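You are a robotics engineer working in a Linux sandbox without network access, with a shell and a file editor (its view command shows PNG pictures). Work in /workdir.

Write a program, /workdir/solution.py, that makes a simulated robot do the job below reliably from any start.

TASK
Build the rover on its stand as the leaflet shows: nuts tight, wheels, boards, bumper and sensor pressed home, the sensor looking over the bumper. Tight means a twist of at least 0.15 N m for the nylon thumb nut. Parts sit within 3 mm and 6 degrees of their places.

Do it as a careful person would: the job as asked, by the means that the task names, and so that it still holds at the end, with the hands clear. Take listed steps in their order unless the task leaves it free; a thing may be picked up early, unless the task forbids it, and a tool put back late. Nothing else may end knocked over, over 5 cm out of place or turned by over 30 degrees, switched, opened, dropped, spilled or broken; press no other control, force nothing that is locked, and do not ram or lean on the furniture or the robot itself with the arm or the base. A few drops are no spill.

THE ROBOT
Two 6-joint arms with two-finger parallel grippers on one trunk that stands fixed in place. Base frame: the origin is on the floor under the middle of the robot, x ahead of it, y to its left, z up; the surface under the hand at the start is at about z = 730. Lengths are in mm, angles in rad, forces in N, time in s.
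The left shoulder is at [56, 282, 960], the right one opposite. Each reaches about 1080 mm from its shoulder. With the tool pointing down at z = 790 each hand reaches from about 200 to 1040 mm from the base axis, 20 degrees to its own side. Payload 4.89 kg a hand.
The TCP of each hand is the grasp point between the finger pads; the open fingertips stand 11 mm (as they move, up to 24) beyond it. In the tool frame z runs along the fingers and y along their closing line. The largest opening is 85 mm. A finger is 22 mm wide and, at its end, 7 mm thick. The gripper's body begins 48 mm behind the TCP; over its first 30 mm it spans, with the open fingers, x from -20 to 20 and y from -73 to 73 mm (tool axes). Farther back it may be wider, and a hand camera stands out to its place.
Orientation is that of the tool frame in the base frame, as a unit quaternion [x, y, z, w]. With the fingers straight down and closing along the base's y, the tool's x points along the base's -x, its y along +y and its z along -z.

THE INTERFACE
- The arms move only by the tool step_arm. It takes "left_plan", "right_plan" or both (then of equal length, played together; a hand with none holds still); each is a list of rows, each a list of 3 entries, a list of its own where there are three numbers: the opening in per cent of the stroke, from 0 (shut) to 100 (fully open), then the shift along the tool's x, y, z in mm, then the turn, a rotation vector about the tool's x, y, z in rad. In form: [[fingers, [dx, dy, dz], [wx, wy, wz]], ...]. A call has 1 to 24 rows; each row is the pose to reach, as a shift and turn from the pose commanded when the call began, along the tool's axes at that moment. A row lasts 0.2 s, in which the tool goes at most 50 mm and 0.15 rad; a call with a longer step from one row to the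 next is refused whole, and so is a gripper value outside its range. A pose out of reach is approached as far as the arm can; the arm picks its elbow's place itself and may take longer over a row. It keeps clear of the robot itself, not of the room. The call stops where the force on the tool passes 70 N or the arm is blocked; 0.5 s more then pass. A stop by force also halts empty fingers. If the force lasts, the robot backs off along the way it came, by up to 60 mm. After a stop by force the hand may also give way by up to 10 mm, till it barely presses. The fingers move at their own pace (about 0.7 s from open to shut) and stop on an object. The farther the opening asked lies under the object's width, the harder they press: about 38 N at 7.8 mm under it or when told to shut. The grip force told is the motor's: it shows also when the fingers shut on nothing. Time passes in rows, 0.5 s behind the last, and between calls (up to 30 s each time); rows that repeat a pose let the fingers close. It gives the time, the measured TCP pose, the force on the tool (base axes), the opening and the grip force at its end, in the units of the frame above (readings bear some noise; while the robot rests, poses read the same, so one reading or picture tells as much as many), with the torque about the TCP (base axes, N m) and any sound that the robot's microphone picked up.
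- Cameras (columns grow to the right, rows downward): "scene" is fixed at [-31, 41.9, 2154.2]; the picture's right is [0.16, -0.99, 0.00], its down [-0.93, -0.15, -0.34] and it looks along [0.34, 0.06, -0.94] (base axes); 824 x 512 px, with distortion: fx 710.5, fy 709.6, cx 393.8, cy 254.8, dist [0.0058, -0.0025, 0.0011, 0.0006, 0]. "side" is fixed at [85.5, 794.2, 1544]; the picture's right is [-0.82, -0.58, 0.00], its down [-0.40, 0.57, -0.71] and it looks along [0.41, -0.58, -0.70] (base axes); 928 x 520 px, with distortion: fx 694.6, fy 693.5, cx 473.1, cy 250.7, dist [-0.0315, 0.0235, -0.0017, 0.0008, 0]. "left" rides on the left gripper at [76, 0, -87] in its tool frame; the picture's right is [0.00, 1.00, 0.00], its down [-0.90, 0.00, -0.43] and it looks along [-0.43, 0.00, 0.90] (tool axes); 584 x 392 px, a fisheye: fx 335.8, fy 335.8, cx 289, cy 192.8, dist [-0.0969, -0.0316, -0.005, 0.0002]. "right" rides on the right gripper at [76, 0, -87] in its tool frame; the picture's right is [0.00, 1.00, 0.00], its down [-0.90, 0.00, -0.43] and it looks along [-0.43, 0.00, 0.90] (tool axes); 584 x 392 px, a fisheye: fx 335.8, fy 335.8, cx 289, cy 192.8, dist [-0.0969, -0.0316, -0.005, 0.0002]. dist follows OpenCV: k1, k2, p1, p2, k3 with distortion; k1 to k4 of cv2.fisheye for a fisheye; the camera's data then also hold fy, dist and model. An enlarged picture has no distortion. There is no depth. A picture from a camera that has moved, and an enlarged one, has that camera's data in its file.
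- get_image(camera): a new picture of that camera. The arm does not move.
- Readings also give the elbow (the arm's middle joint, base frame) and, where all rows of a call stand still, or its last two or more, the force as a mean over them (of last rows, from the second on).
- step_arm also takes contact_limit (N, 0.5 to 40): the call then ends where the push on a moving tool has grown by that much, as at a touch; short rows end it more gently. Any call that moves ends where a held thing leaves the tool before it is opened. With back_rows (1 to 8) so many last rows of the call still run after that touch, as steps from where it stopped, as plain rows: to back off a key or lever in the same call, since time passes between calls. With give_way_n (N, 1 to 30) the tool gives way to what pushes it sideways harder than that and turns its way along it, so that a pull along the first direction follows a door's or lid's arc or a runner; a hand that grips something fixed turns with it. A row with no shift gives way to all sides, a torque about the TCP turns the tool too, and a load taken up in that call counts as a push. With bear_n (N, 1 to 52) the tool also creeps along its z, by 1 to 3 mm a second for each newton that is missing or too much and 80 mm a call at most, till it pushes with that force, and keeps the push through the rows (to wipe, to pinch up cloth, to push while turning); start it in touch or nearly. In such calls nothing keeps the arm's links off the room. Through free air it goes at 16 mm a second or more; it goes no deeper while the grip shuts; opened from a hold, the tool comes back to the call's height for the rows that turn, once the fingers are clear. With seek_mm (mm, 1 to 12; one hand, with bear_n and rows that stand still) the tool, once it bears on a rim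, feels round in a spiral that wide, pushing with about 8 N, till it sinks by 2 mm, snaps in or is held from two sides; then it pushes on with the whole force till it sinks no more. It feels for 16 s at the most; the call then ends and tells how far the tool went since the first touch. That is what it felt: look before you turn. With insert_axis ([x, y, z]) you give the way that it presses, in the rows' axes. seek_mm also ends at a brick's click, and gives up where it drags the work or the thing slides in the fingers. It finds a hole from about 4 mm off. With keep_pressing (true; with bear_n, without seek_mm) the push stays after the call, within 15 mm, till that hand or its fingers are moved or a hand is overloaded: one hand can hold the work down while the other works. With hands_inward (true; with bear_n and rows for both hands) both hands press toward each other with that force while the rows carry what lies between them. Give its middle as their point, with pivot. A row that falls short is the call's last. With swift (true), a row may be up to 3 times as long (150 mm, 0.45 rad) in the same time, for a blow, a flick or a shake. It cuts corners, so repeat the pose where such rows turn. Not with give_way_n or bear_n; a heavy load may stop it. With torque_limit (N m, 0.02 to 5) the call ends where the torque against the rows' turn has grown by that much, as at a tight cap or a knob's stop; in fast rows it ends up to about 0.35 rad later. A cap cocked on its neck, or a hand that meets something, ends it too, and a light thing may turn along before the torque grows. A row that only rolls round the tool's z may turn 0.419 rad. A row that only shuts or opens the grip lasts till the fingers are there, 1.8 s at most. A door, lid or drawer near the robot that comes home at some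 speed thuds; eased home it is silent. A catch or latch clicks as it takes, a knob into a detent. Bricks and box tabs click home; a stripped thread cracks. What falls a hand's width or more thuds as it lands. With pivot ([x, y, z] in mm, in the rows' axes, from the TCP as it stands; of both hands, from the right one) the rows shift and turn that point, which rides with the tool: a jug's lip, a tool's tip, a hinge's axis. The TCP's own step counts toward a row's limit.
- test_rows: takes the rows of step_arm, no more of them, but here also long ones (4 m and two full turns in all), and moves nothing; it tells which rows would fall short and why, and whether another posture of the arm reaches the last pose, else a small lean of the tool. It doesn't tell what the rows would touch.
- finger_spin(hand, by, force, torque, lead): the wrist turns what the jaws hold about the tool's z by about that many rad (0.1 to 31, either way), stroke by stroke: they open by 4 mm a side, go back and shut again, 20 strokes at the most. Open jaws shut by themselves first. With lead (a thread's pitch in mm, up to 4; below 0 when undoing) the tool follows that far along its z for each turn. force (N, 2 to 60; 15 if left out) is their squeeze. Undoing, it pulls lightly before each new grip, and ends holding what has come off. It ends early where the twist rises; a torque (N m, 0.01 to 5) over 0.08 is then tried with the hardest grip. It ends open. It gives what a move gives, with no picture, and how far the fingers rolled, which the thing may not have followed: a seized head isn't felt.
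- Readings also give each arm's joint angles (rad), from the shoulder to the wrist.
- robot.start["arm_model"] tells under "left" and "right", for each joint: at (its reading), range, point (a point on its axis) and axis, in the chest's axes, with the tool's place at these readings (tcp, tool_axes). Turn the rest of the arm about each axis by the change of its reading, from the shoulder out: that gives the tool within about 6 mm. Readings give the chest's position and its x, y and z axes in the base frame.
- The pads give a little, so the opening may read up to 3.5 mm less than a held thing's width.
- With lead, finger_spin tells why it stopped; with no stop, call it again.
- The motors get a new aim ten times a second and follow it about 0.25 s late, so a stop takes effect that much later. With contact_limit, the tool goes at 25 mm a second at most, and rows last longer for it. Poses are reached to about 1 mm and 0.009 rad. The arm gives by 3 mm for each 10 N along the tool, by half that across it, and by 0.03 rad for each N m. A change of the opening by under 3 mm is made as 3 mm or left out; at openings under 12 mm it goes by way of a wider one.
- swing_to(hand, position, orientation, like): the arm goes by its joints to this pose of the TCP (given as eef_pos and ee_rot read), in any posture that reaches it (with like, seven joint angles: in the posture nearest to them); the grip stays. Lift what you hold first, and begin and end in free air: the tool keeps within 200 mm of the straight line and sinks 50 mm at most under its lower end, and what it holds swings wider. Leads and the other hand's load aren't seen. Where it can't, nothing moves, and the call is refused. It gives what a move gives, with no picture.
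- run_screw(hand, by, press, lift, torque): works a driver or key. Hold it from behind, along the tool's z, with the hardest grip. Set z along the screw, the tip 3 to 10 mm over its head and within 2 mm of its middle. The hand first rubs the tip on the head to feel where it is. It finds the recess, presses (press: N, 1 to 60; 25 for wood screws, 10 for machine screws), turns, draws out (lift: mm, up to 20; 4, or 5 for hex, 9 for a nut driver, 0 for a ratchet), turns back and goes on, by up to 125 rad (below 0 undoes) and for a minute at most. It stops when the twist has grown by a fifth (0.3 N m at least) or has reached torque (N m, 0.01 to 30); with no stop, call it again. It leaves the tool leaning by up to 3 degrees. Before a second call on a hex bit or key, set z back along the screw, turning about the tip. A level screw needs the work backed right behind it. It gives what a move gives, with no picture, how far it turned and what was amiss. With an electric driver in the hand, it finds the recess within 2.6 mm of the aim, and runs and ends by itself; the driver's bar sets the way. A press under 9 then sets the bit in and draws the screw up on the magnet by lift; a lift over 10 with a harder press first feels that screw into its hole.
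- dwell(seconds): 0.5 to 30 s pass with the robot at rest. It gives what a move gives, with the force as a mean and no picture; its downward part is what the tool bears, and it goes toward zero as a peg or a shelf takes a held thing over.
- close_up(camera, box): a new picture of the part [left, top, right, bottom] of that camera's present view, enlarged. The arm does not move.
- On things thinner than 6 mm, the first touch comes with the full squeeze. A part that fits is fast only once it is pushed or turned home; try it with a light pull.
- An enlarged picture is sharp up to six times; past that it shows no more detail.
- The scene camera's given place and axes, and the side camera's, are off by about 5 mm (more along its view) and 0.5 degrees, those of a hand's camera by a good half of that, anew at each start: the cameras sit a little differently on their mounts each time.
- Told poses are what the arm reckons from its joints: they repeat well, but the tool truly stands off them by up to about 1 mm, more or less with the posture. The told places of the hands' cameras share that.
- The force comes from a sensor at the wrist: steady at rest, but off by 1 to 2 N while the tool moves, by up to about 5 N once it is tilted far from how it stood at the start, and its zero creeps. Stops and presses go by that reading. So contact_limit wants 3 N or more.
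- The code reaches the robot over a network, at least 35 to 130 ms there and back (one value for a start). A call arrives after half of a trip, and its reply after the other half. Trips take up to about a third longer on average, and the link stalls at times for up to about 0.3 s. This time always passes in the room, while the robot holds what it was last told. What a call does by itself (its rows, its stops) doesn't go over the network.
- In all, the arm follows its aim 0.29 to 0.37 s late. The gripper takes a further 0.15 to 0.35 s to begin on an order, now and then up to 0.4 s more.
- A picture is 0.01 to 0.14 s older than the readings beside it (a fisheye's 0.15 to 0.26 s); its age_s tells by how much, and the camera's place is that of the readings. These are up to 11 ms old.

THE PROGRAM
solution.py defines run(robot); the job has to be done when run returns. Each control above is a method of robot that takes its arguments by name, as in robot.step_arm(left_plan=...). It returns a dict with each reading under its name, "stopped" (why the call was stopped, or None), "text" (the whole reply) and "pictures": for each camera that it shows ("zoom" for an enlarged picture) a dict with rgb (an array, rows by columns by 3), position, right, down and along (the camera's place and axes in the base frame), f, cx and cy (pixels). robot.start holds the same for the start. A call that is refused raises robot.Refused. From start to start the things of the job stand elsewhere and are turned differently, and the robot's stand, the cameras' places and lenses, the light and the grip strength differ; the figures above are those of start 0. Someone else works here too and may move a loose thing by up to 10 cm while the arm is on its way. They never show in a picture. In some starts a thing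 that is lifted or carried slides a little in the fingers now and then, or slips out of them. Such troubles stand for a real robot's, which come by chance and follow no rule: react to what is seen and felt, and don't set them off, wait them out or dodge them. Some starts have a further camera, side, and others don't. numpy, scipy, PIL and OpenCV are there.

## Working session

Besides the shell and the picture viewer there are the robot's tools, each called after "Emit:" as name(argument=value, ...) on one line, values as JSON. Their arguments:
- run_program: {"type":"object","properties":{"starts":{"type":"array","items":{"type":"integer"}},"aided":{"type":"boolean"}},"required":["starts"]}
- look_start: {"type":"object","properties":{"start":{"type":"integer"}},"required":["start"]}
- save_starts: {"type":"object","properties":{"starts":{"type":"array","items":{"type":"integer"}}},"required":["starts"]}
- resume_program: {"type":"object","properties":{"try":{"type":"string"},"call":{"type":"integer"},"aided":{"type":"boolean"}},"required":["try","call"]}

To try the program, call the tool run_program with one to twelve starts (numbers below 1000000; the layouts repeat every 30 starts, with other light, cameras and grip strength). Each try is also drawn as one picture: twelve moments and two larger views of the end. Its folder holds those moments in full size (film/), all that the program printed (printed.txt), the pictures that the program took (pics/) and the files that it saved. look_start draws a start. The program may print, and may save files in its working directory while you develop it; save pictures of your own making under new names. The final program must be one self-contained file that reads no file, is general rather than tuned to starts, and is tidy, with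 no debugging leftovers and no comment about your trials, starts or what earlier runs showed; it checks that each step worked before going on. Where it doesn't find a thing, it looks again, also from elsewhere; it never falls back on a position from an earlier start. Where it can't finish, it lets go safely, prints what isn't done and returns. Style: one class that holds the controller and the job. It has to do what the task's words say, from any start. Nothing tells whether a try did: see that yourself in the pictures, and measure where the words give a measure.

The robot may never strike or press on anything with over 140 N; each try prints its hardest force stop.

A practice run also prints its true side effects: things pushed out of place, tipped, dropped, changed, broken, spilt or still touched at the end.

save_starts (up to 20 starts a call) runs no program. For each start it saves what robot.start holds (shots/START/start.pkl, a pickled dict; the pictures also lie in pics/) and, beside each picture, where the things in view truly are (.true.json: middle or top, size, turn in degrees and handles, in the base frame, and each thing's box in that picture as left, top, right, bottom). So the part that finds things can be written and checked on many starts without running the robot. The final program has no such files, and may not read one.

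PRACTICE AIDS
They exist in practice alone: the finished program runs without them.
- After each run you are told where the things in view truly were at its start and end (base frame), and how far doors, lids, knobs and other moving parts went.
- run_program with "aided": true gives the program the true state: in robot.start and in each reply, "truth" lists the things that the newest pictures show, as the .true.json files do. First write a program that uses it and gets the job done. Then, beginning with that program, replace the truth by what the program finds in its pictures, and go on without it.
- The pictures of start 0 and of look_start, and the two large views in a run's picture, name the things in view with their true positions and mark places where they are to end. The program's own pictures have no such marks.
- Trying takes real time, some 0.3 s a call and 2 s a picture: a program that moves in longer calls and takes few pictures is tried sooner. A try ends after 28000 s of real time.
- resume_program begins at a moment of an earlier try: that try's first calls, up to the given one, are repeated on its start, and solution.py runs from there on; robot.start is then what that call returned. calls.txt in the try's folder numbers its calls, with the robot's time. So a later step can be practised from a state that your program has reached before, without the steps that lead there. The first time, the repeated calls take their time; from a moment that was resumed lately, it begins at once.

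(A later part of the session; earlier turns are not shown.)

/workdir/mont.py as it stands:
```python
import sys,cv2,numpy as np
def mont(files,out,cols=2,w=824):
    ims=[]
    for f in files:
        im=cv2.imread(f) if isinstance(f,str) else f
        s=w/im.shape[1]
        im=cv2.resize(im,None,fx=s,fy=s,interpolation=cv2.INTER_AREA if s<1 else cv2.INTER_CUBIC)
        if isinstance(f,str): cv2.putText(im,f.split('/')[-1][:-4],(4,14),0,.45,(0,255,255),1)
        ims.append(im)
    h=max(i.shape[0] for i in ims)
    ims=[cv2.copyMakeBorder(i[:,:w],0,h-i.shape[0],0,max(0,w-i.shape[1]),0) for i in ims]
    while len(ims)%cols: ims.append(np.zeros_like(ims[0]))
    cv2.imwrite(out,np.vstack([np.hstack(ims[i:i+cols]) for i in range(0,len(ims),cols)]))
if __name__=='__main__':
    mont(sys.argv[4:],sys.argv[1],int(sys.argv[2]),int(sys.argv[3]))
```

```bash
cd /workdir; ls; wc -l src/*; cat build.py; ls -d 0*/ | tail -20
```

```text
P_chassis.pkl
P_deck.pkl
__pycache__
boot.py
build.py
colours.pkl
core.py
devfit.py
devmodels.py
devtail.py
devtruth.py
dv.py
e1.py
ed.py
he0.pkl
he1.pkl
lib.py
mont.py
pics
runs
shots
solution.py
src
src_018
src_019
src_old
start0
survey0.py
sv.py
t1.py
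t2.py
t3.py
t4.py
t5.py
t6.py
t7.py
t8.py
t9.py
v
x1.py
x2.py
x3.py
x4.py
x5.py
xdrop.py
xlib.py
   176 src/a_geom.py
   120 src/b_parts.py
   182 src/c_edges.py
   246 src/d_find.py
   104 src/e_arm.py
   142 src/f_grasp.py
   199 src/g_arms.py
   173 src/h_look.py
   207 src/i_scan.py
   139 src/j_plan.py
   370 src/k_handle.py
   133 src/l_job.py
  2191 total
"""build.py [final] : concatenate src into solution.py (dev build has the trace lines and devtail)"""
import glob,sys,re
final='final' in sys.argv
out=''
for f in sorted(glob.glob('/workdir/src/[a-z]_*.py')):
    t=open(f).read().rstrip('\n')+'\n'
    out+=('' if not out else '\n' if t.startswith('    ') else '\n\n')+t
if final:
    out=''.join(l for l in out.splitlines(True) if not l.rstrip().endswith('#dev'))
else:
    out+='\n\n'+open('/workdir/devtail.py').read()
    if len(sys.argv)>1 and sys.argv[1]!="lib": out+='\n\n'+open(sys.argv[1]).read()
open('/workdir/solution.py' if 'lib' not in sys.argv else '/workdir/lib.py','w').write(out)
compile(out,'s','exec'); print(len(out.splitlines()),'lines')ls: cannot access '0*/': No such file or directory
```

```bash
cd /workdir; ls runs 2>/dev/null | tail; find . -maxdepth 2 -name "024*" | head; cat x5.py; cat sv.py
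```

```text
019_start22
019_start23
020_start20
021_start20
022_start20
023_start24
023_start25
023_start26
023_start27
024_start20
./runs/024_start20
# dev: drop parts on purpose near the end of carries
DROP = Record(p=0.4, most=7, made=0, rng=None, only=None, seen={})
_pick, _play, _ask = RoverBuilder.pick, RoverBuilder.play, RoverBuilder.ask
def pick(self, plan):
    DEV.drop = None
    _pick(self, plan)
    name = plan.thing.part.name
    if DROP.rng is None: DROP.rng = np.random.default_rng(int(abs(self.bench[0, 3]) * 1000) + DEV.calls)
    p = DROP.p * {'motor': .45, 'wheel': .35, 'nut': .8}.get(name, 1.3)
    if plan.spot and DROP.made < DROP.most and DROP.seen.get(name, 0) < 1 and DROP.rng.random() < p and (not DROP.only or name in DROP.only):
        DEV.drop = (plan.end @ plan.grasp)[:2, 3], DROP.rng.uniform(8, 90)
def play(self, hand, poses, **options):
    if DEV.drop is not None and hand.load:
        near = np.flatnonzero(np.linalg.norm(np.array(poses)[:, :2, 3] - DEV.drop[0], axis=1) < DEV.drop[1])
        if len(near) and not options:
            DEV.rows, DEV.drop = (near[0], min(100., 100 * (hand.width + 25) / STROKE)), None
            thing, hand.load = hand.load, None
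            DROP.made += 1; DROP.seen[thing.part.name] = DROP.seen.get(thing.part.name, 0) + 1
            _play(self, hand, poses); hand.fingers = DEV.rows[1]; DEV.rows = None; self.ask("dwell", seconds=1.5)
            point = place(self.tool(hand) @ hand.grip, thing.part.body.middle)
            trace("INJECTED", thing.part.name, point, "from rover", place(inverse(self.chassis.pose), place(poses[near[0]] @ hand.grip, thing.part.body.middle)))
            self.lose(thing.part, point)
            raise Trouble(f"injected drop of the {thing.part.name}")
    return _play(self, hand, poses, **options)
def ask(self, control, **k):
    if DEV.rows is not None:
        for key in k:
            if key.endswith('_plan'):
                for row in k[key][DEV.rows[0]:]: row[0] = DEV.rows[1]
    return _ask(self, control, **k)
RoverBuilder.pick, RoverBuilder.play, RoverBuilder.ask = pick, play, ask
DROP.p = 0.0
def edit(b):
    b.steps = b.steps[:5]
def run(robot): resume(robot, '019_start20/ck/0432.pkl', edit)
"""sv.py run call[,call..] [cols] [size]: overlay of the things known at the NEXT view (or same with 's') on stored views"""
import sys,glob,os
exec(open('/workdir/lib.py').read())
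from mont import mont
def overlay(v,items,g=1.4,s=1.0,col=(0,255,255)):
    im=cv2.resize((255*(v.rgb[:,:,::-1]/255.)**(1/g)).astype(np.uint8),None,fx=s,fy=s,interpolation=cv2.INTER_CUBIC)
    for b,p in items:
        i=seen_edges(b,p,v,[(bb,pp) for bb,pp in items if bb is not b or pp is not p])
        for q in project(v,place(p,b.points[i])): cv2.circle(im,tuple(int(x) for x in ((q+.5)*s-.5)*16),int(16*max(1,s*.7)),col,-1,cv2.LINE_AA,4)
    return im
def rundir(r): return sorted(glob.glob(f'/workdir/runs/{r}*'))[0]
if __name__=='__main__':
    d=rundir(sys.argv[1]); files=sorted(glob.glob(d+'/views/*.pkl')); ns=[int(os.path.basename(f)[:4]) for f in files]
    ims=[]; size=int(sys.argv[4]) if len(sys.argv)>4 else 584
    want=[]
    for a in sys.argv[2].split(','):
        mode=a.lstrip('0123456789-'); a=a[:len(a)-len(mode)]
        lo,hi=(map(int,a.split('-')) if '-' in a else (int(a),int(a)))
        want+=[(n,mode) for n in ns if lo<=n<=hi]
    for n,mode in want:
        k=ns.index(n); v=load_view(files[k]); w=v
        if 'n' in mode and k+1<len(files): w=load_view(files[k+1])
        if 'c' in mode: w=Record(things=Unpick(open([f for f in sorted(glob.glob(d+'/ck/*')) if int(f[-8:-4])>=n][0],'rb')).load()['things'],load=None)
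        items=[] if 'r' in mode else [(t.part.body,t.pose) for t in w.things]+([(w.load.part.body,v.tool@w.grip)] if w.load and v.load else [])
        im=overlay(v,items,s=max(1,size/584)); cv2.putText(im,f'{n} {v.why} {v.side}',(4,16),0,.6,(0,0,255),2); ims.append(im)
    mont(ims,'/workdir/v/a.png',min(len(ims),int(sys.argv[3]) if len(sys.argv)>3 else 3),size)
```

```bash
cd /workdir; cat src/a_geom.py src/b_parts.py src/c_edges.py
```

```text
import contextlib
import functools
import itertools
import math
from types import SimpleNamespace as Record

import cv2
import numpy as np
from numpy.linalg import inv as inverse
from scipy.ndimage import binary_fill_holes
from scipy.optimize import least_squares
from scipy.spatial import ConvexHull, cKDTree
from scipy.spatial.transform import Rotation

# ---------------------------------------------------------------- frames

EX, EY, EZ = np.eye(3)


def unit(v):
    return np.asarray(v, float) / np.linalg.norm(v)


def turn(axis, degrees):
    """Rotation matrix about an axis."""
    return Rotation.from_rotvec(unit(axis) * np.radians(degrees)).as_matrix()


def frame(origin=(0, 0, 0), axes=None):
    pose = np.eye(4)
    pose[:3, 3] = origin
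    if axes is not None:
        pose[:3, :3] = axes
    return pose


def place(pose, points):
    """Points of a frame, given in its parent."""
    return np.asarray(points, float) @ pose[:3, :3].T + pose[:3, 3]


def shifted(pose, by):
    return frame(pose[:3, 3] + by, pose[:3, :3])


def nudged(pose, step):
    """The pose shifted by step[:3] and turned about its origin by step[3:]."""
    return frame(pose[:3, 3] + step[:3], Rotation.from_rotvec(step[3:]).as_matrix() @ pose[:3, :3])


def step_between(start, end):
    """The step for which nudged(start, step) is end."""
    spin = Rotation.from_matrix(end[:3, :3] @ start[:3, :3].T).as_rotvec()
    return np.r_[end[:3, 3] - start[:3, 3], spin]


def apart(start, end):
    """Distance in mm and angle in degrees between two poses."""
    step = step_between(start, end)
    return np.linalg.norm(step[:3]), np.degrees(np.linalg.norm(step[3:]))


def angle(a, b):
    return np.degrees(np.arccos(np.clip(unit(a) @ unit(b), -1, 1)))


def aligning(a, b):
    """The smallest rotation that takes direction a to direction b."""
    axis = np.cross(a, b)
    if np.linalg.norm(axis) < 1e-9:
        axis = np.cross(a, np.eye(3)[np.argmin(np.abs(a))])
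    return turn(axis, angle(a, b))


# ---------------------------------------------------------------- solids

def prism(colour, outline, ends, axis=2):
    """A convex outline, in the two axes that follow `axis`, drawn out along it."""
    outline = np.asarray(outline, float)
    after = np.roll(outline, -1, 0)
    if np.sum(outline[:, 0] * after[:, 1] - outline[:, 1] * after[:, 0]) < 0:
        outline = outline[::-1]
    rings = [np.c_[np.full(len(outline), end), outline] for end in sorted(ends)]
    return colour, np.roll(rings, axis, 2)


def block(colour, x, y, z, corner=0.0, axis=2):
    """A box between these limits, its edges along `axis` rounded."""
    ends, u, v = np.sort(np.roll([x, y, z], -axis, 0))
    outline = []
    for quarter, (i, j) in enumerate([(1, 1), (0, 1), (0, 0), (1, 0)]):
        middle = np.array([u[i] + corner * (1 - 2 * i), v[j] + corner * (1 - 2 * j)])
        for a in np.radians(90 * quarter + np.linspace(0, 90, 5 if corner else 1)):
            outline.append(middle + corner * np.array([np.cos(a), np.sin(a)]))
    return prism(colour, outline, ends, axis)


def disc(colour, middle, radius, ends, axis=2):
    a = np.linspace(0, 2 * np.pi, 32, endpoint=False)
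    return prism(colour, middle + radius * np.c_[np.cos(a), np.sin(a)], ends, axis)


def solid(prisms, spacing=1.5):
    """A body of prisms, with their faces as planes and with points along their edges."""
    normals, offsets, first, edges = [], [], [], []
    for index, (_, (low, high)) in enumerate(prisms):
        n, base, up = len(low), len(normals), unit(high[0] - low[0])
        sides = [unit(np.cross(low[(i + 1) % n] - low[i], up)) for i in range(n)]
        first.append(base)
        normals += sides + [-up, up]
        offsets += [s @ p for s, p in zip(sides, low)] + [-up @ low[0], up @ high[0]]
        thick = (high[0] - low[0]) @ up > 0.3
        for i in range(n):
            j = (i + 1) % n
            edges.append((high[i], high[j], base + i, base + n + 1, index))
            if thick:
                edges.append((low[i], low[j], base + i, base + n, index))
                edges.append((low[j], high[j], base + i, base + j, index))
    starts, stops, face_a, face_b, owner = (np.array(column) for column in zip(*edges))
    body = Record(prisms=prisms, normals=np.array(normals), offsets=np.array(offsets), first=np.array(first),
                  colours=np.array([colour for colour, _ in prisms]), starts=starts, stops=stops,
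                  corners=np.vstack([rings.reshape(-1, 3) for _, rings in prisms]))
    lengths = np.linalg.norm(stops - starts, axis=1)
    counts = np.maximum(1, np.round(lengths / spacing)).astype(int)
    edge = np.repeat(np.arange(len(edges)), counts)
    share = np.concatenate([(np.arange(n) + 0.5) / n for n in counts])
    points = starts[edge] + share[:, None] * (stops - starts)[edge]

    # Edges buried in a neighbour, or flush with one of the same colour, don't show.
    a, b = 0.2 * body.normals[face_a[edge]], 0.2 * body.normals[face_b[edge]]
    sharp = np.sum(a * b, 1) < 0.035
    beyond, past_a, past_b = (plane_gaps(body, points + side) < 0 for side in (a + b, a - b, b - a))
    alike = body.colours[owner[edge], None] == body.colours
    buried = beyond.any(1) & (past_a.any(1) & past_b.any(1) | ~sharp)
    flush = sharp & ~beyond.any(1) & ((past_a | past_b) & alike).any(1)
    keep = ~buried & ~flush
    body.edge, body.share, body.points, body.sharp = edge[keep], share[keep], points[keep], sharp[keep]
    body.face_a, body.face_b, body.owner = face_a[body.edge], face_b[body.edge], owner[body.edge]
    body.tangents = ((stops - starts) / lengths[:, None])[body.edge]
    body.stretch = (lengths / counts)[body.edge]
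    body.low, body.high = body.corners.min(0), body.corners.max(0)
    body.hull = body.corners[ConvexHull(body.corners).vertices]
    body.middle = (body.low + body.high) / 2
    body.radius = np.linalg.norm(body.corners - body.middle, axis=1).max()
    return body


def plane_gaps(body, points):
    """How far each point lies outside each prism (negative inside)."""
    return np.maximum.reduceat(points @ body.normals.T - body.offsets, body.first, axis=1)


def cast(body, eye, points):
    """Where rays from the eye through the points meet the body (1 is at the point), and which prism."""
    slope = ((points - eye) @ body.normals.T).astype(np.float32)
    slope[slope == 0] = 1e-9
    reach = (body.offsets - body.normals @ eye).astype(np.float32) / slope
    enter = np.maximum.reduceat(np.where(slope < 0, reach, -np.inf), body.first, axis=1)
    leave = np.minimum.reduceat(np.where(slope > 0, reach, np.inf), body.first, axis=1)
    enter[(enter > leave) | (enter < 0)] = np.inf
    return enter.min(1), enter.argmin(1)


def surface(prisms, spacing):
    """Points all over the faces of the prisms."""
    def shares(length):
        return np.linspace(0, 1, int(np.ceil(length / spacing)) + 1)[:, None, None]

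    points = []
    for _, (low, high) in prisms:
        rim = np.vstack([p + shares(np.linalg.norm(q - p))[:-1, 0] * (q - p) for p, q in zip(low, np.roll(low, -1, 0))])
        up, inward = high[0] - low[0], low.mean(0) - rim
        cap = rim + shares(np.linalg.norm(inward, axis=1).max()) * inward
        points += [rim + shares(np.linalg.norm(up)) * up, cap, cap + up]
    points = np.vstack([p.reshape(-1, 3) for p in points])
    return points[np.unique(np.round(points / (0.7 * spacing)), axis=0, return_index=True)[1]]
# ---------------------------------------------------------------- the kit, in mm

def span(half, middle=0.0):
    return middle - half, middle + half


def wall(colour, axis, length, inner, thick, height):
    """A wall along x or y, bevelled inside at the top; `thick` is signed and points outward."""
    outline = np.array([(inner, 0), (inner + thick, 0), (inner + thick, height),
                        (inner + np.sign(thick), height), (inner, height - 1.1)])
    return prism(colour, outline[:, ::-1] if axis else outline, length, axis)


def pocket(colour, x, half_x, half_y, thick, height):
    return ([wall(colour, 0, span(half_x + thick, x), s * half_y, s * thick, height) for s in (1, -1)]
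            + [wall(colour, 1, span(half_y + thick), x + s * half_x, s * thick, height) for s in (1, -1)])


def ring(colour, inner, outer, ends):
    a = np.linspace(0, 2 * np.pi, 21)
    rays = np.c_[np.cos(a), np.sin(a)]
    return [prism(colour, [inner * p, outer * p, outer * q, inner * q], ends) for p, q in zip(rays, rays[1:])]


def arrow(base, tip, y, half):
    return prism("white", [(base, y - half), (base, y + half), (tip, y)], (0, 0.1))


def board(name, colour, half_x, half_y, pins, parts):
    """A circuit board on two plugs. It is held by its edges or, failing that, by its largest part or a plug."""
    plugs = [block("black", span(2.55, s * (half_x - 5.5)), span(1.27 * n + 0.2), (0, 8.2))
             for s, n in zip((-1, 1), pins)]
    holds = [(1, span(half_x - 2), span(half_y), (8.2, 9.9)), (0, span(half_x), span(half_y - 2), (8.2, 9.9))]
    spares = [(axis, *zip(rings.min((0, 1)), rings.max((0, 1)))) for _, rings in parts[:1] + plugs for axis in (0, 1)]
    prisms = [block(colour, span(half_x), span(half_y), (8.2, 9.9), 1.7)] + parts + plugs
    return kind(name, prisms, holds, "+z -z", spares=spares)


def chassis_prisms():
    """The chassis on its stand; the origin is on top of the plate, x points to the front."""
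    prisms = [block("slate", span(90), span(59), (-2.9, 0), 5.4), block("slate", (90, 106), span(30), (-2.9, 0)),
              block("wood", (-99, 115), span(45), (-STAND_HEIGHT, -2.9), 3.5), arrow(46, 60.3, 0, 8.3)]
    prisms += pocket("slate", 0, 36.6, 19.6, 2.2, 6.2) + pocket("slate", 97, 5.2, 15.2, 1.9, 9)
    for s, far in ((1, 110.3), (-1, -94.3)):
        prisms += [disc("slate", (72 * s, 0), 7.9, (0, 23.8)), disc("steel", (72 * s, 0), 3, (23.8, STUD_TOP)),
                   block("wood", span(20), span(3.6, 63.3 * s), (-2.9, 3), 1.5),
                   block("wood", span(3.6, far), span(20), (-2.9, 3), 1.5)]
        for t in (1, -1):
            across = (33.1 * t, 57.9 * t)
            prisms += [wall("grey", 0, (8.1 * s, 77.9 * s), 35.6 * t, -2.5 * t, 10),
                       wall("grey", 0, (8.1 * s, 57 * s), 55.4 * t, 2.5 * t, 10),
                       wall("grey", 1, across, 10.6 * s, -2.5 * s, 10), wall("grey", 1, across, 75.4 * s, 2.5 * s, 10)]
    return prisms


def deck_prisms():
    sockets = [(-61.5, 31, 2, 2), (-32.5, 31, 2, 4), (-4, 25.5, 8, 2),
               (-56.5, -30, 2, 6), (-33.5, -30, 2, 3), (-4, -25.5, 5, 2)]
    return ([block("orange", span(86), span(55), (-2.5, 0))] + pocket("orange", 40, 6.2, 11.7, 2.5, 13)
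            + [block("black", span(1.27 * nx + 2.12, x), span(1.27 * ny + 2.12, y), (0, 8.2))
               for x, y, nx, ny in sockets]
            + [arrow(62, 80.2, 32 * s, 10.2) for s in (1, -1)]
            + [disc("any", (72 * s, 0), 3.3, (0, 0.1)) for s in (1, -1)])


def kind(name, prisms, holds=(), ups="+z", count=1, alike=1, spares=()):
    """One kind of part.

    holds: (closing axis, x, y, z limits) of boxes whose two faces the pads may take; spares: a second choice.
    ups: which of its axes can point up when it rests.  alike: how many turns about z leave it the same.
    """
    axes = {"x": EX, "y": EY, "z": EZ}
    rests = [aligning(axes[up[1]] * float(up[0] + "1"), EZ) for up in ups.split()]
    turns = [frame(axes=turn(EZ, 360 * k / alike)) for k in range(alike)]
    return Record(name=name, body=solid(prisms), holds=holds, spares=spares, rests=rests, count=count,
                  turns=turns, round=alike > 2, aspects={}, grasps=None)


TABLE, MAT_THICKNESS, STAND_HEIGHT, STUD_TOP = 730.0, 11.0, 32.5, 35.5
MAT_LOW, MAT_HIGH = np.array([-127.5, -398.5]), np.array([193.5, 398.5])
MAT = solid([block("mat", *zip(MAT_LOW, MAT_HIGH), (-STAND_HEIGHT - MAT_THICKNESS, -STAND_HEIGHT))], 50)
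LEAFLET = solid([prism("white", [(-43.5, -137), (221, -292), (221, -330), (-43.5, -330)], span(213), 1)], 50)
CHASSIS = kind("chassis", chassis_prisms())
DECK = kind("deck", deck_prisms(), [(1, (-12, 4), span(30.2), (0, 8.2)), (0, (31.3, 48.7), span(14.2), (0, 13))])
BATTERY = kind("battery",
               [block("blue", span(36), span(19), (1.6, 19.7)), block("blue", span(34.7), span(17.7), (0, 1.6)),
                block("white", span(22), span(15), (19.7, 19.8))],
               [(1, span(36), span(19), (1.6, 19.7)), (0, span(36), span(19), (1.6, 19.7))], "+z -z +y -y", alike=2)
MOTOR = kind("motor",
             [block("teal", (-5, 32), span(11), (0, 19), 2.7), block("steel", (-26, -5), span(10), (0.9, 18.1), 6.2, 0),
              block("black", (-32, -26), span(11), (0, 19), 2.7), disc("white", (21, 0), 4.2, (19, 22.6)),
              disc("white", (21, 0), 2.7, (22.6, 32.7))] + [disc("steel", (1, y), 1.6, (19, 19.1)) for y in span(7.5)],
             [(0, span(32), span(8.5), (0, 19)), (1, (-5, 29), span(11), (0, 19)), (2, (-5, 16), span(11), (0, 19))],
             "+z +y -y", count=4)
WHEEL = kind("wheel",
             [disc("yellow", (0, 0), 21, (16.6, 16.7)), disc("yellow", (0, 0), 20.6, (-0.1, 0.3)),
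              disc("black", (0, 0), 27.8, (2.3, 16.6)), disc("black", (0, 0), 26.1, (0, 2.3)),
              disc("hole", (0, 0), 3.1, (-0.2, 0.3))] + ring("black", 21.1, 26.2, (16.6, 19.7)),
             [(1, span(3), span(27.4), (2.3, 17.1))], "+z -z +x", count=4, alike=24)
NUT = kind("nut",
           [disc("white", (0, 0), 11.7, (4, 14)), disc("ivory", (0, 0), 6.5, (0, 4)),
            disc("hole", (0, 0), 3.4, (14, 14.1)), disc("hole", (0, 0), 3.7, (-0.1, 0.3))],
           [(1, span(3), span(11.3), (4, 14))], "+z -z +x", count=2, alike=24)
CONTROLLER = board("controller", "purple", 31, 16, (5, 8), [
    block("beige", (-5, 13), (-5, 11), (9.9, 13), 1), block("beige", (-29.6, -20.4), (-1.6, 7.6), (9.9, 13.1), 1.5),
    block("black", (19.5, 24.6), (-1.5, 7.6), (9.9, 11.1))])
RECEIVER = board("receiver", "green", 20, 12, (4, 2), [block("beige", (-5, 13), span(8), (9.9, 18), 1)])
DRIVER = board("motor driver", "red", 17, 15, (3, 6), [block("black", (-7, 11), span(9), (9.9, 21.8))])
SERVO = kind("servo",
             [block("moss", span(11.5), span(6), (0, 24)), disc("moss", (0, 0), 5.8, (24, 27.6)),
              disc("steel", (0, 0), 2.4, (27.6, 34.7)), block("white", span(10), (5.7, 6.1), (13.9, 23))],
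             [(1, span(11.5), span(6), (0, 24)), (0, span(11.5), span(6), (0, 24))], "+z +y -y +x -x")
SENSOR = kind("sensor",
              [block("navy", (-10, 4), span(23), (8, 30), 2.3), disc("grey", (0, 0), 11, (0, 8))]
              + [disc("steel", (y, 19), 8, (4, 10.5), 0) for y in span(13)],
              [(1, (-7.7, 1.7), span(23), (8, 30)), (0, (-10, 10.5), span(15), (13, 25))], "+z +x -x -z")
BUMPER = kind("bumper",
              [block("yellow", span(5.1), span(47.8), (9.3, 21.3), 4.3), block("black", span(5), span(15), (0, 9.3))],
              [(0, span(5.1), span(40), (9.3, 21.3)), (2, span(5.1), span(43), (9.3, 21.3))], "+z +x -z", alike=2)
LOOSE = [DECK, BATTERY, WHEEL, BUMPER, MOTOR, CONTROLLER, DRIVER, SENSOR, RECEIVER, SERVO, NUT]
# ---------------------------------------------------------------- fitting solids to pictures

def project(view, points):
    local = place(inverse(view.pose), points)
    return local[..., :2] / np.maximum(local[..., 2:], 1e-3) * view.f + view.centre


def in_view(view, points, margin=4):
    pixels = project(view, points)
    return np.all((pixels > margin) & (pixels < np.array(view.rgb.shape[1::-1]) - 1 - margin), -1)


def hidden(view, points, others):
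    """Which points the other bodies, given with their poses, hide from the camera."""
    eye, lost = view.pose[:3, 3], np.zeros(len(points), bool)
    rays = points - eye
    for body, pose in others:
        towards = place(pose, body.middle) - eye
        along = np.clip(rays @ towards / np.sum(rays * rays, 1), 0, 1)
        near = ~lost & (np.linalg.norm(rays * along[:, None] - towards, axis=1) < body.radius)
        if near.any():
            back = inverse(pose)
            lost[near] = cast(body, place(back, eye), place(back, points[near]))[0] < 0.995
    return lost


def facing_edges(body, eye, index):
    """Which of these edge points show from a place in the body's own frame."""
    facing = body.normals @ eye > body.offsets
    a, b = facing[body.face_a[index]], facing[body.face_b[index]]
    index = index[(a != b) | (a & body.sharp[index])]
    if len(index):
        points = body.points[index]
        index = index[(1 - cast(body, eye, points)[0]) * np.linalg.norm(points - eye, axis=1) < 0.5]
    return index


def seen_edges(body, pose, view, others=()):
    """Indices of the body's edge points that the picture should show."""
    framed = np.flatnonzero(in_view(view, place(pose, body.points)))
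    index = facing_edges(body, place(inverse(pose), view.pose[:3, 3]), framed)
    return index[~hidden(view, place(pose, body.points[index]), list(others) + view.own)]


def sample(image, pixels):
    pixels = pixels.astype(np.float32)
    return cv2.remap(image, pixels[..., 0], pixels[..., 1], cv2.INTER_LINEAR, borderMode=cv2.BORDER_REPLICATE)


def match_edges(view, points, tangents, reach):
    """Seek an edge of the picture across each edge point, about `reach` mm to either side.

    Gives the direction of search in space, how far along it the edge lies (mm), and its clearness (0 to 1).
    """
    eye = view.pose[:3, 3]
    across = np.cross(tangents, points - eye)
    across /= np.linalg.norm(across, axis=1, keepdims=True) + 1e-9
    pixels = project(view, points)
    along = project(view, points + 0.1 * tangents) - pixels
    along /= np.linalg.norm(along, axis=1, keepdims=True) + 1e-9
    normal = along[:, ::-1] * [-1, 1]
    per_mm = np.sum((project(view, points + 0.1 * across) - pixels) * normal, 1) / 0.1
    scale = np.median(np.abs(per_mm))
    stride = max(1.0, 0.2 * scale, reach * scale / 10)
    count = int(np.ceil(2.5 * reach * scale / stride)) + 3
    steps = np.arange(-count, count + 1) * stride
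    line = pixels[:, None] + normal[:, None] * steps[:, None]
    strips = [sample(view.smooth, line + k * stride * along[:, None]) for k in (-3, -1, 1, 3)]
    profile = np.mean(strips, 0)
    change = profile[:, 2:] - profile[:, :-2]
    level = cv2.blur(profile, (9, 1))[:, 1:-1] + 20
    bright = np.sum(change * level, 2, keepdims=True) / np.sum(level * level, 2, keepdims=True)
    tint = np.linalg.norm(change - bright * level, axis=2) / level.mean(2)
    strength = np.hypot(bright[..., 0], 1.5 * tint)
    middle = strength[:, 1:-1]
    peaks = np.where((middle >= strength[:, 2:]) & (middle > strength[:, :-2]), middle, 0)
    clear = peaks ** 2 / (peaks ** 2 + 0.07 ** 2)
    near = np.exp(-0.5 * (steps[2:-2] / (reach * np.abs(per_mm[:, None]) + 1)) ** 2)
    best = np.argmax(clear * peaks ** 0.3 * near, 1)
    rows = np.arange(len(points))
    before, at, after = (strength[rows, best + k] for k in range(3))
    between = np.clip(0.5 * (before - after) / np.minimum(before - 2 * at + after, -1e-6), -0.5, 0.5)
    found = steps[best + 2] + between * stride

    # An edge of the picture belongs to the nearest edge of the solid that runs its way.
    spot = pixels + normal * found[:, None]
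    rivals = cKDTree(pixels).query(spot, k=list(range(1, min(5, len(points)) + 1)))[1]
    away = np.abs(np.sum((spot[:, None] - pixels[rivals]) * normal[rivals], 2))
    parallel = np.abs(np.sum(along[rivals] * along[:, None], 2)) > 0.95
    taken = np.any(parallel & (away < np.abs(found[:, None]) - 1.0), 1)
    return across, found / per_mm, clear[rows, best] * ~taken


EDGE_NOISE = 1.0

# How far a pose may stray from what is expected, along (mm) and about (rad) three axes.
FREE = (1e3,) * 6
LEVEL = (1e3, 1e3, 1e3, 1e-5, 1e-5, 1e3)
RESTING = (1e3, 1e3, 1e-3, 1e-5, 1e-5, 1e3)
LYING = (30, 30, 3, 0.1, 0.1, 1)
ROUGHLY = (3, 3, 3, 0.1, 0.1, 0.1)
IN_PLACE = (0.15, 0.15, 0.1, 0.002, 0.002, 0.004)
ON_STUD = (0.1, 0.1, 5, 0.001, 0.001, 0.001)
HELD_FAST = (1, 1, 0.3, 0.004, 0.004, 0.01)
HELD_LOOSELY = (3, 1, 3, 0.01, 0.2, 0.01)
HANDED = (1, 1, 1, 0.01, 0.01, 0.01)
ON_STAND = (3, 3, 0.5, 0.001, 0.001, 0.01)
ON_ROVER = (0.4, 0.4, 0.05, 0.005, 0.005, 0.005)


def edge_rows(body, pose, view, index, reach):
    """Least-squares rows that move a body onto its edges in one picture: points, directions, gaps, weights."""
    points = place(pose, body.points[index])
    across, gap, clear = match_edges(view, points, body.tangents[index] @ pose[:3, :3].T, reach)
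    return points, across, gap, clear * body.stretch[index] / (1 + (gap / (0.8 * reach)) ** 2)


def fit(body, pose, views, reaches, others=(), spread=FREE, prior=None, axes=np.eye(3)):
    """Refine a body's pose on its edges. Along and about each of the axes it stays within about `spread` of `prior`."""
    pivot = frame(body.middle)
    prior = (pose if prior is None else prior) @ pivot
    basis = np.kron(np.eye(2), axes)
    stiffness = basis @ np.diag((EDGE_NOISE / np.asarray(spread, float)) ** 2) @ basis.T
    for reach in reaches:
        middle = pose @ pivot
        normal, right = stiffness + np.diag([0.3, 0.3, 0.3, 30, 30, 30]), stiffness @ step_between(middle, prior)
        for view in views:
            index = seen_edges(body, pose, view, others)
            if len(index) > 5:
                points, across, gap, weight = edge_rows(body, pose, view, index, reach)
                rows = np.c_[across, np.cross(points - middle[:3, 3], across)]
                normal += rows.T @ (rows * weight[:, None])
                right += rows.T @ (weight * gap)
        pose = nudged(middle, np.linalg.solve(normal, right)) @ inverse(pivot)
    return pose


def boldness(body, eye, index):
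    """The length that edge points show, less where the same paint lies on both sides."""
    points = body.points[index]
    across = np.cross(body.tangents[index], points - eye) / np.linalg.norm(points - eye, axis=1, keepdims=True)
    length = np.linalg.norm(across, axis=1)
    aside = 0.6 * across / (length[:, None] + 1e-9)
    reach, owner = cast(body, eye, np.vstack([points + aside, points - aside]))
    one, other = np.where(np.isfinite(reach), body.colours[owner], "").reshape(2, -1)
    return body.stretch[index] * length * np.where(one == other, 0.25, 1.0)


def edge_lengths(body, pose, views, others=(), within=0.6):
    """What length of a body's edges the pictures bear out, and what length they should show."""
    good, total = 0.0, 1e-6
    for view in views:
        index = seen_edges(body, pose, view, others)
        if len(index) > 5:
            _, gap, clear = match_edges(view, place(pose, body.points[index]),
                                        body.tangents[index] @ pose[:3, :3].T, 1.5 * within)
            weight = boldness(body, place(inverse(pose), view.pose[:3, 3]), index)
            good += np.sum(weight * np.clip(1.6 * clear - 0.4, 0, 1) * np.exp(-0.5 * (gap / within) ** 2))
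            total += weight.sum()
    return good, total


def edge_share(body, pose, views, others=(), within=0.6):
    """The share of a body's visible edges that the pictures bear out."""
    return np.divide(*edge_lengths(body, pose, views, others, within))


def hand_eye(tools, sightings, weights, height=None):
    """The camera's error in the tool frame, and the one level pose, that best explain these sightings of a body."""
    def unpack(x):
        return nudged(np.eye(4), x[:6]), frame(x[6:9], turn(EZ, x[9]))

    def misfit(x):
        eye, pose = unpack(x)
        steps = [weight * step_between(pose, tool @ eye @ inverse(tool) @ seen)
                 for tool, seen, weight in zip(tools, sightings, weights)]
        return np.r_[(steps / np.repeat([0.3, 0.002], 3)).ravel(), x[:6] / np.repeat([4, 0.01], 3),
                     0 if height is None else 50 * (x[8] - height)]

    first = sightings[np.argmax(weights)]
    start = np.r_[np.zeros(6), first[:3, 3], np.degrees(np.arctan2(first[1, 0], first[0, 0]))]
    return unpack(least_squares(misfit, start, loss="soft_l1", x_scale="jac").x)
```

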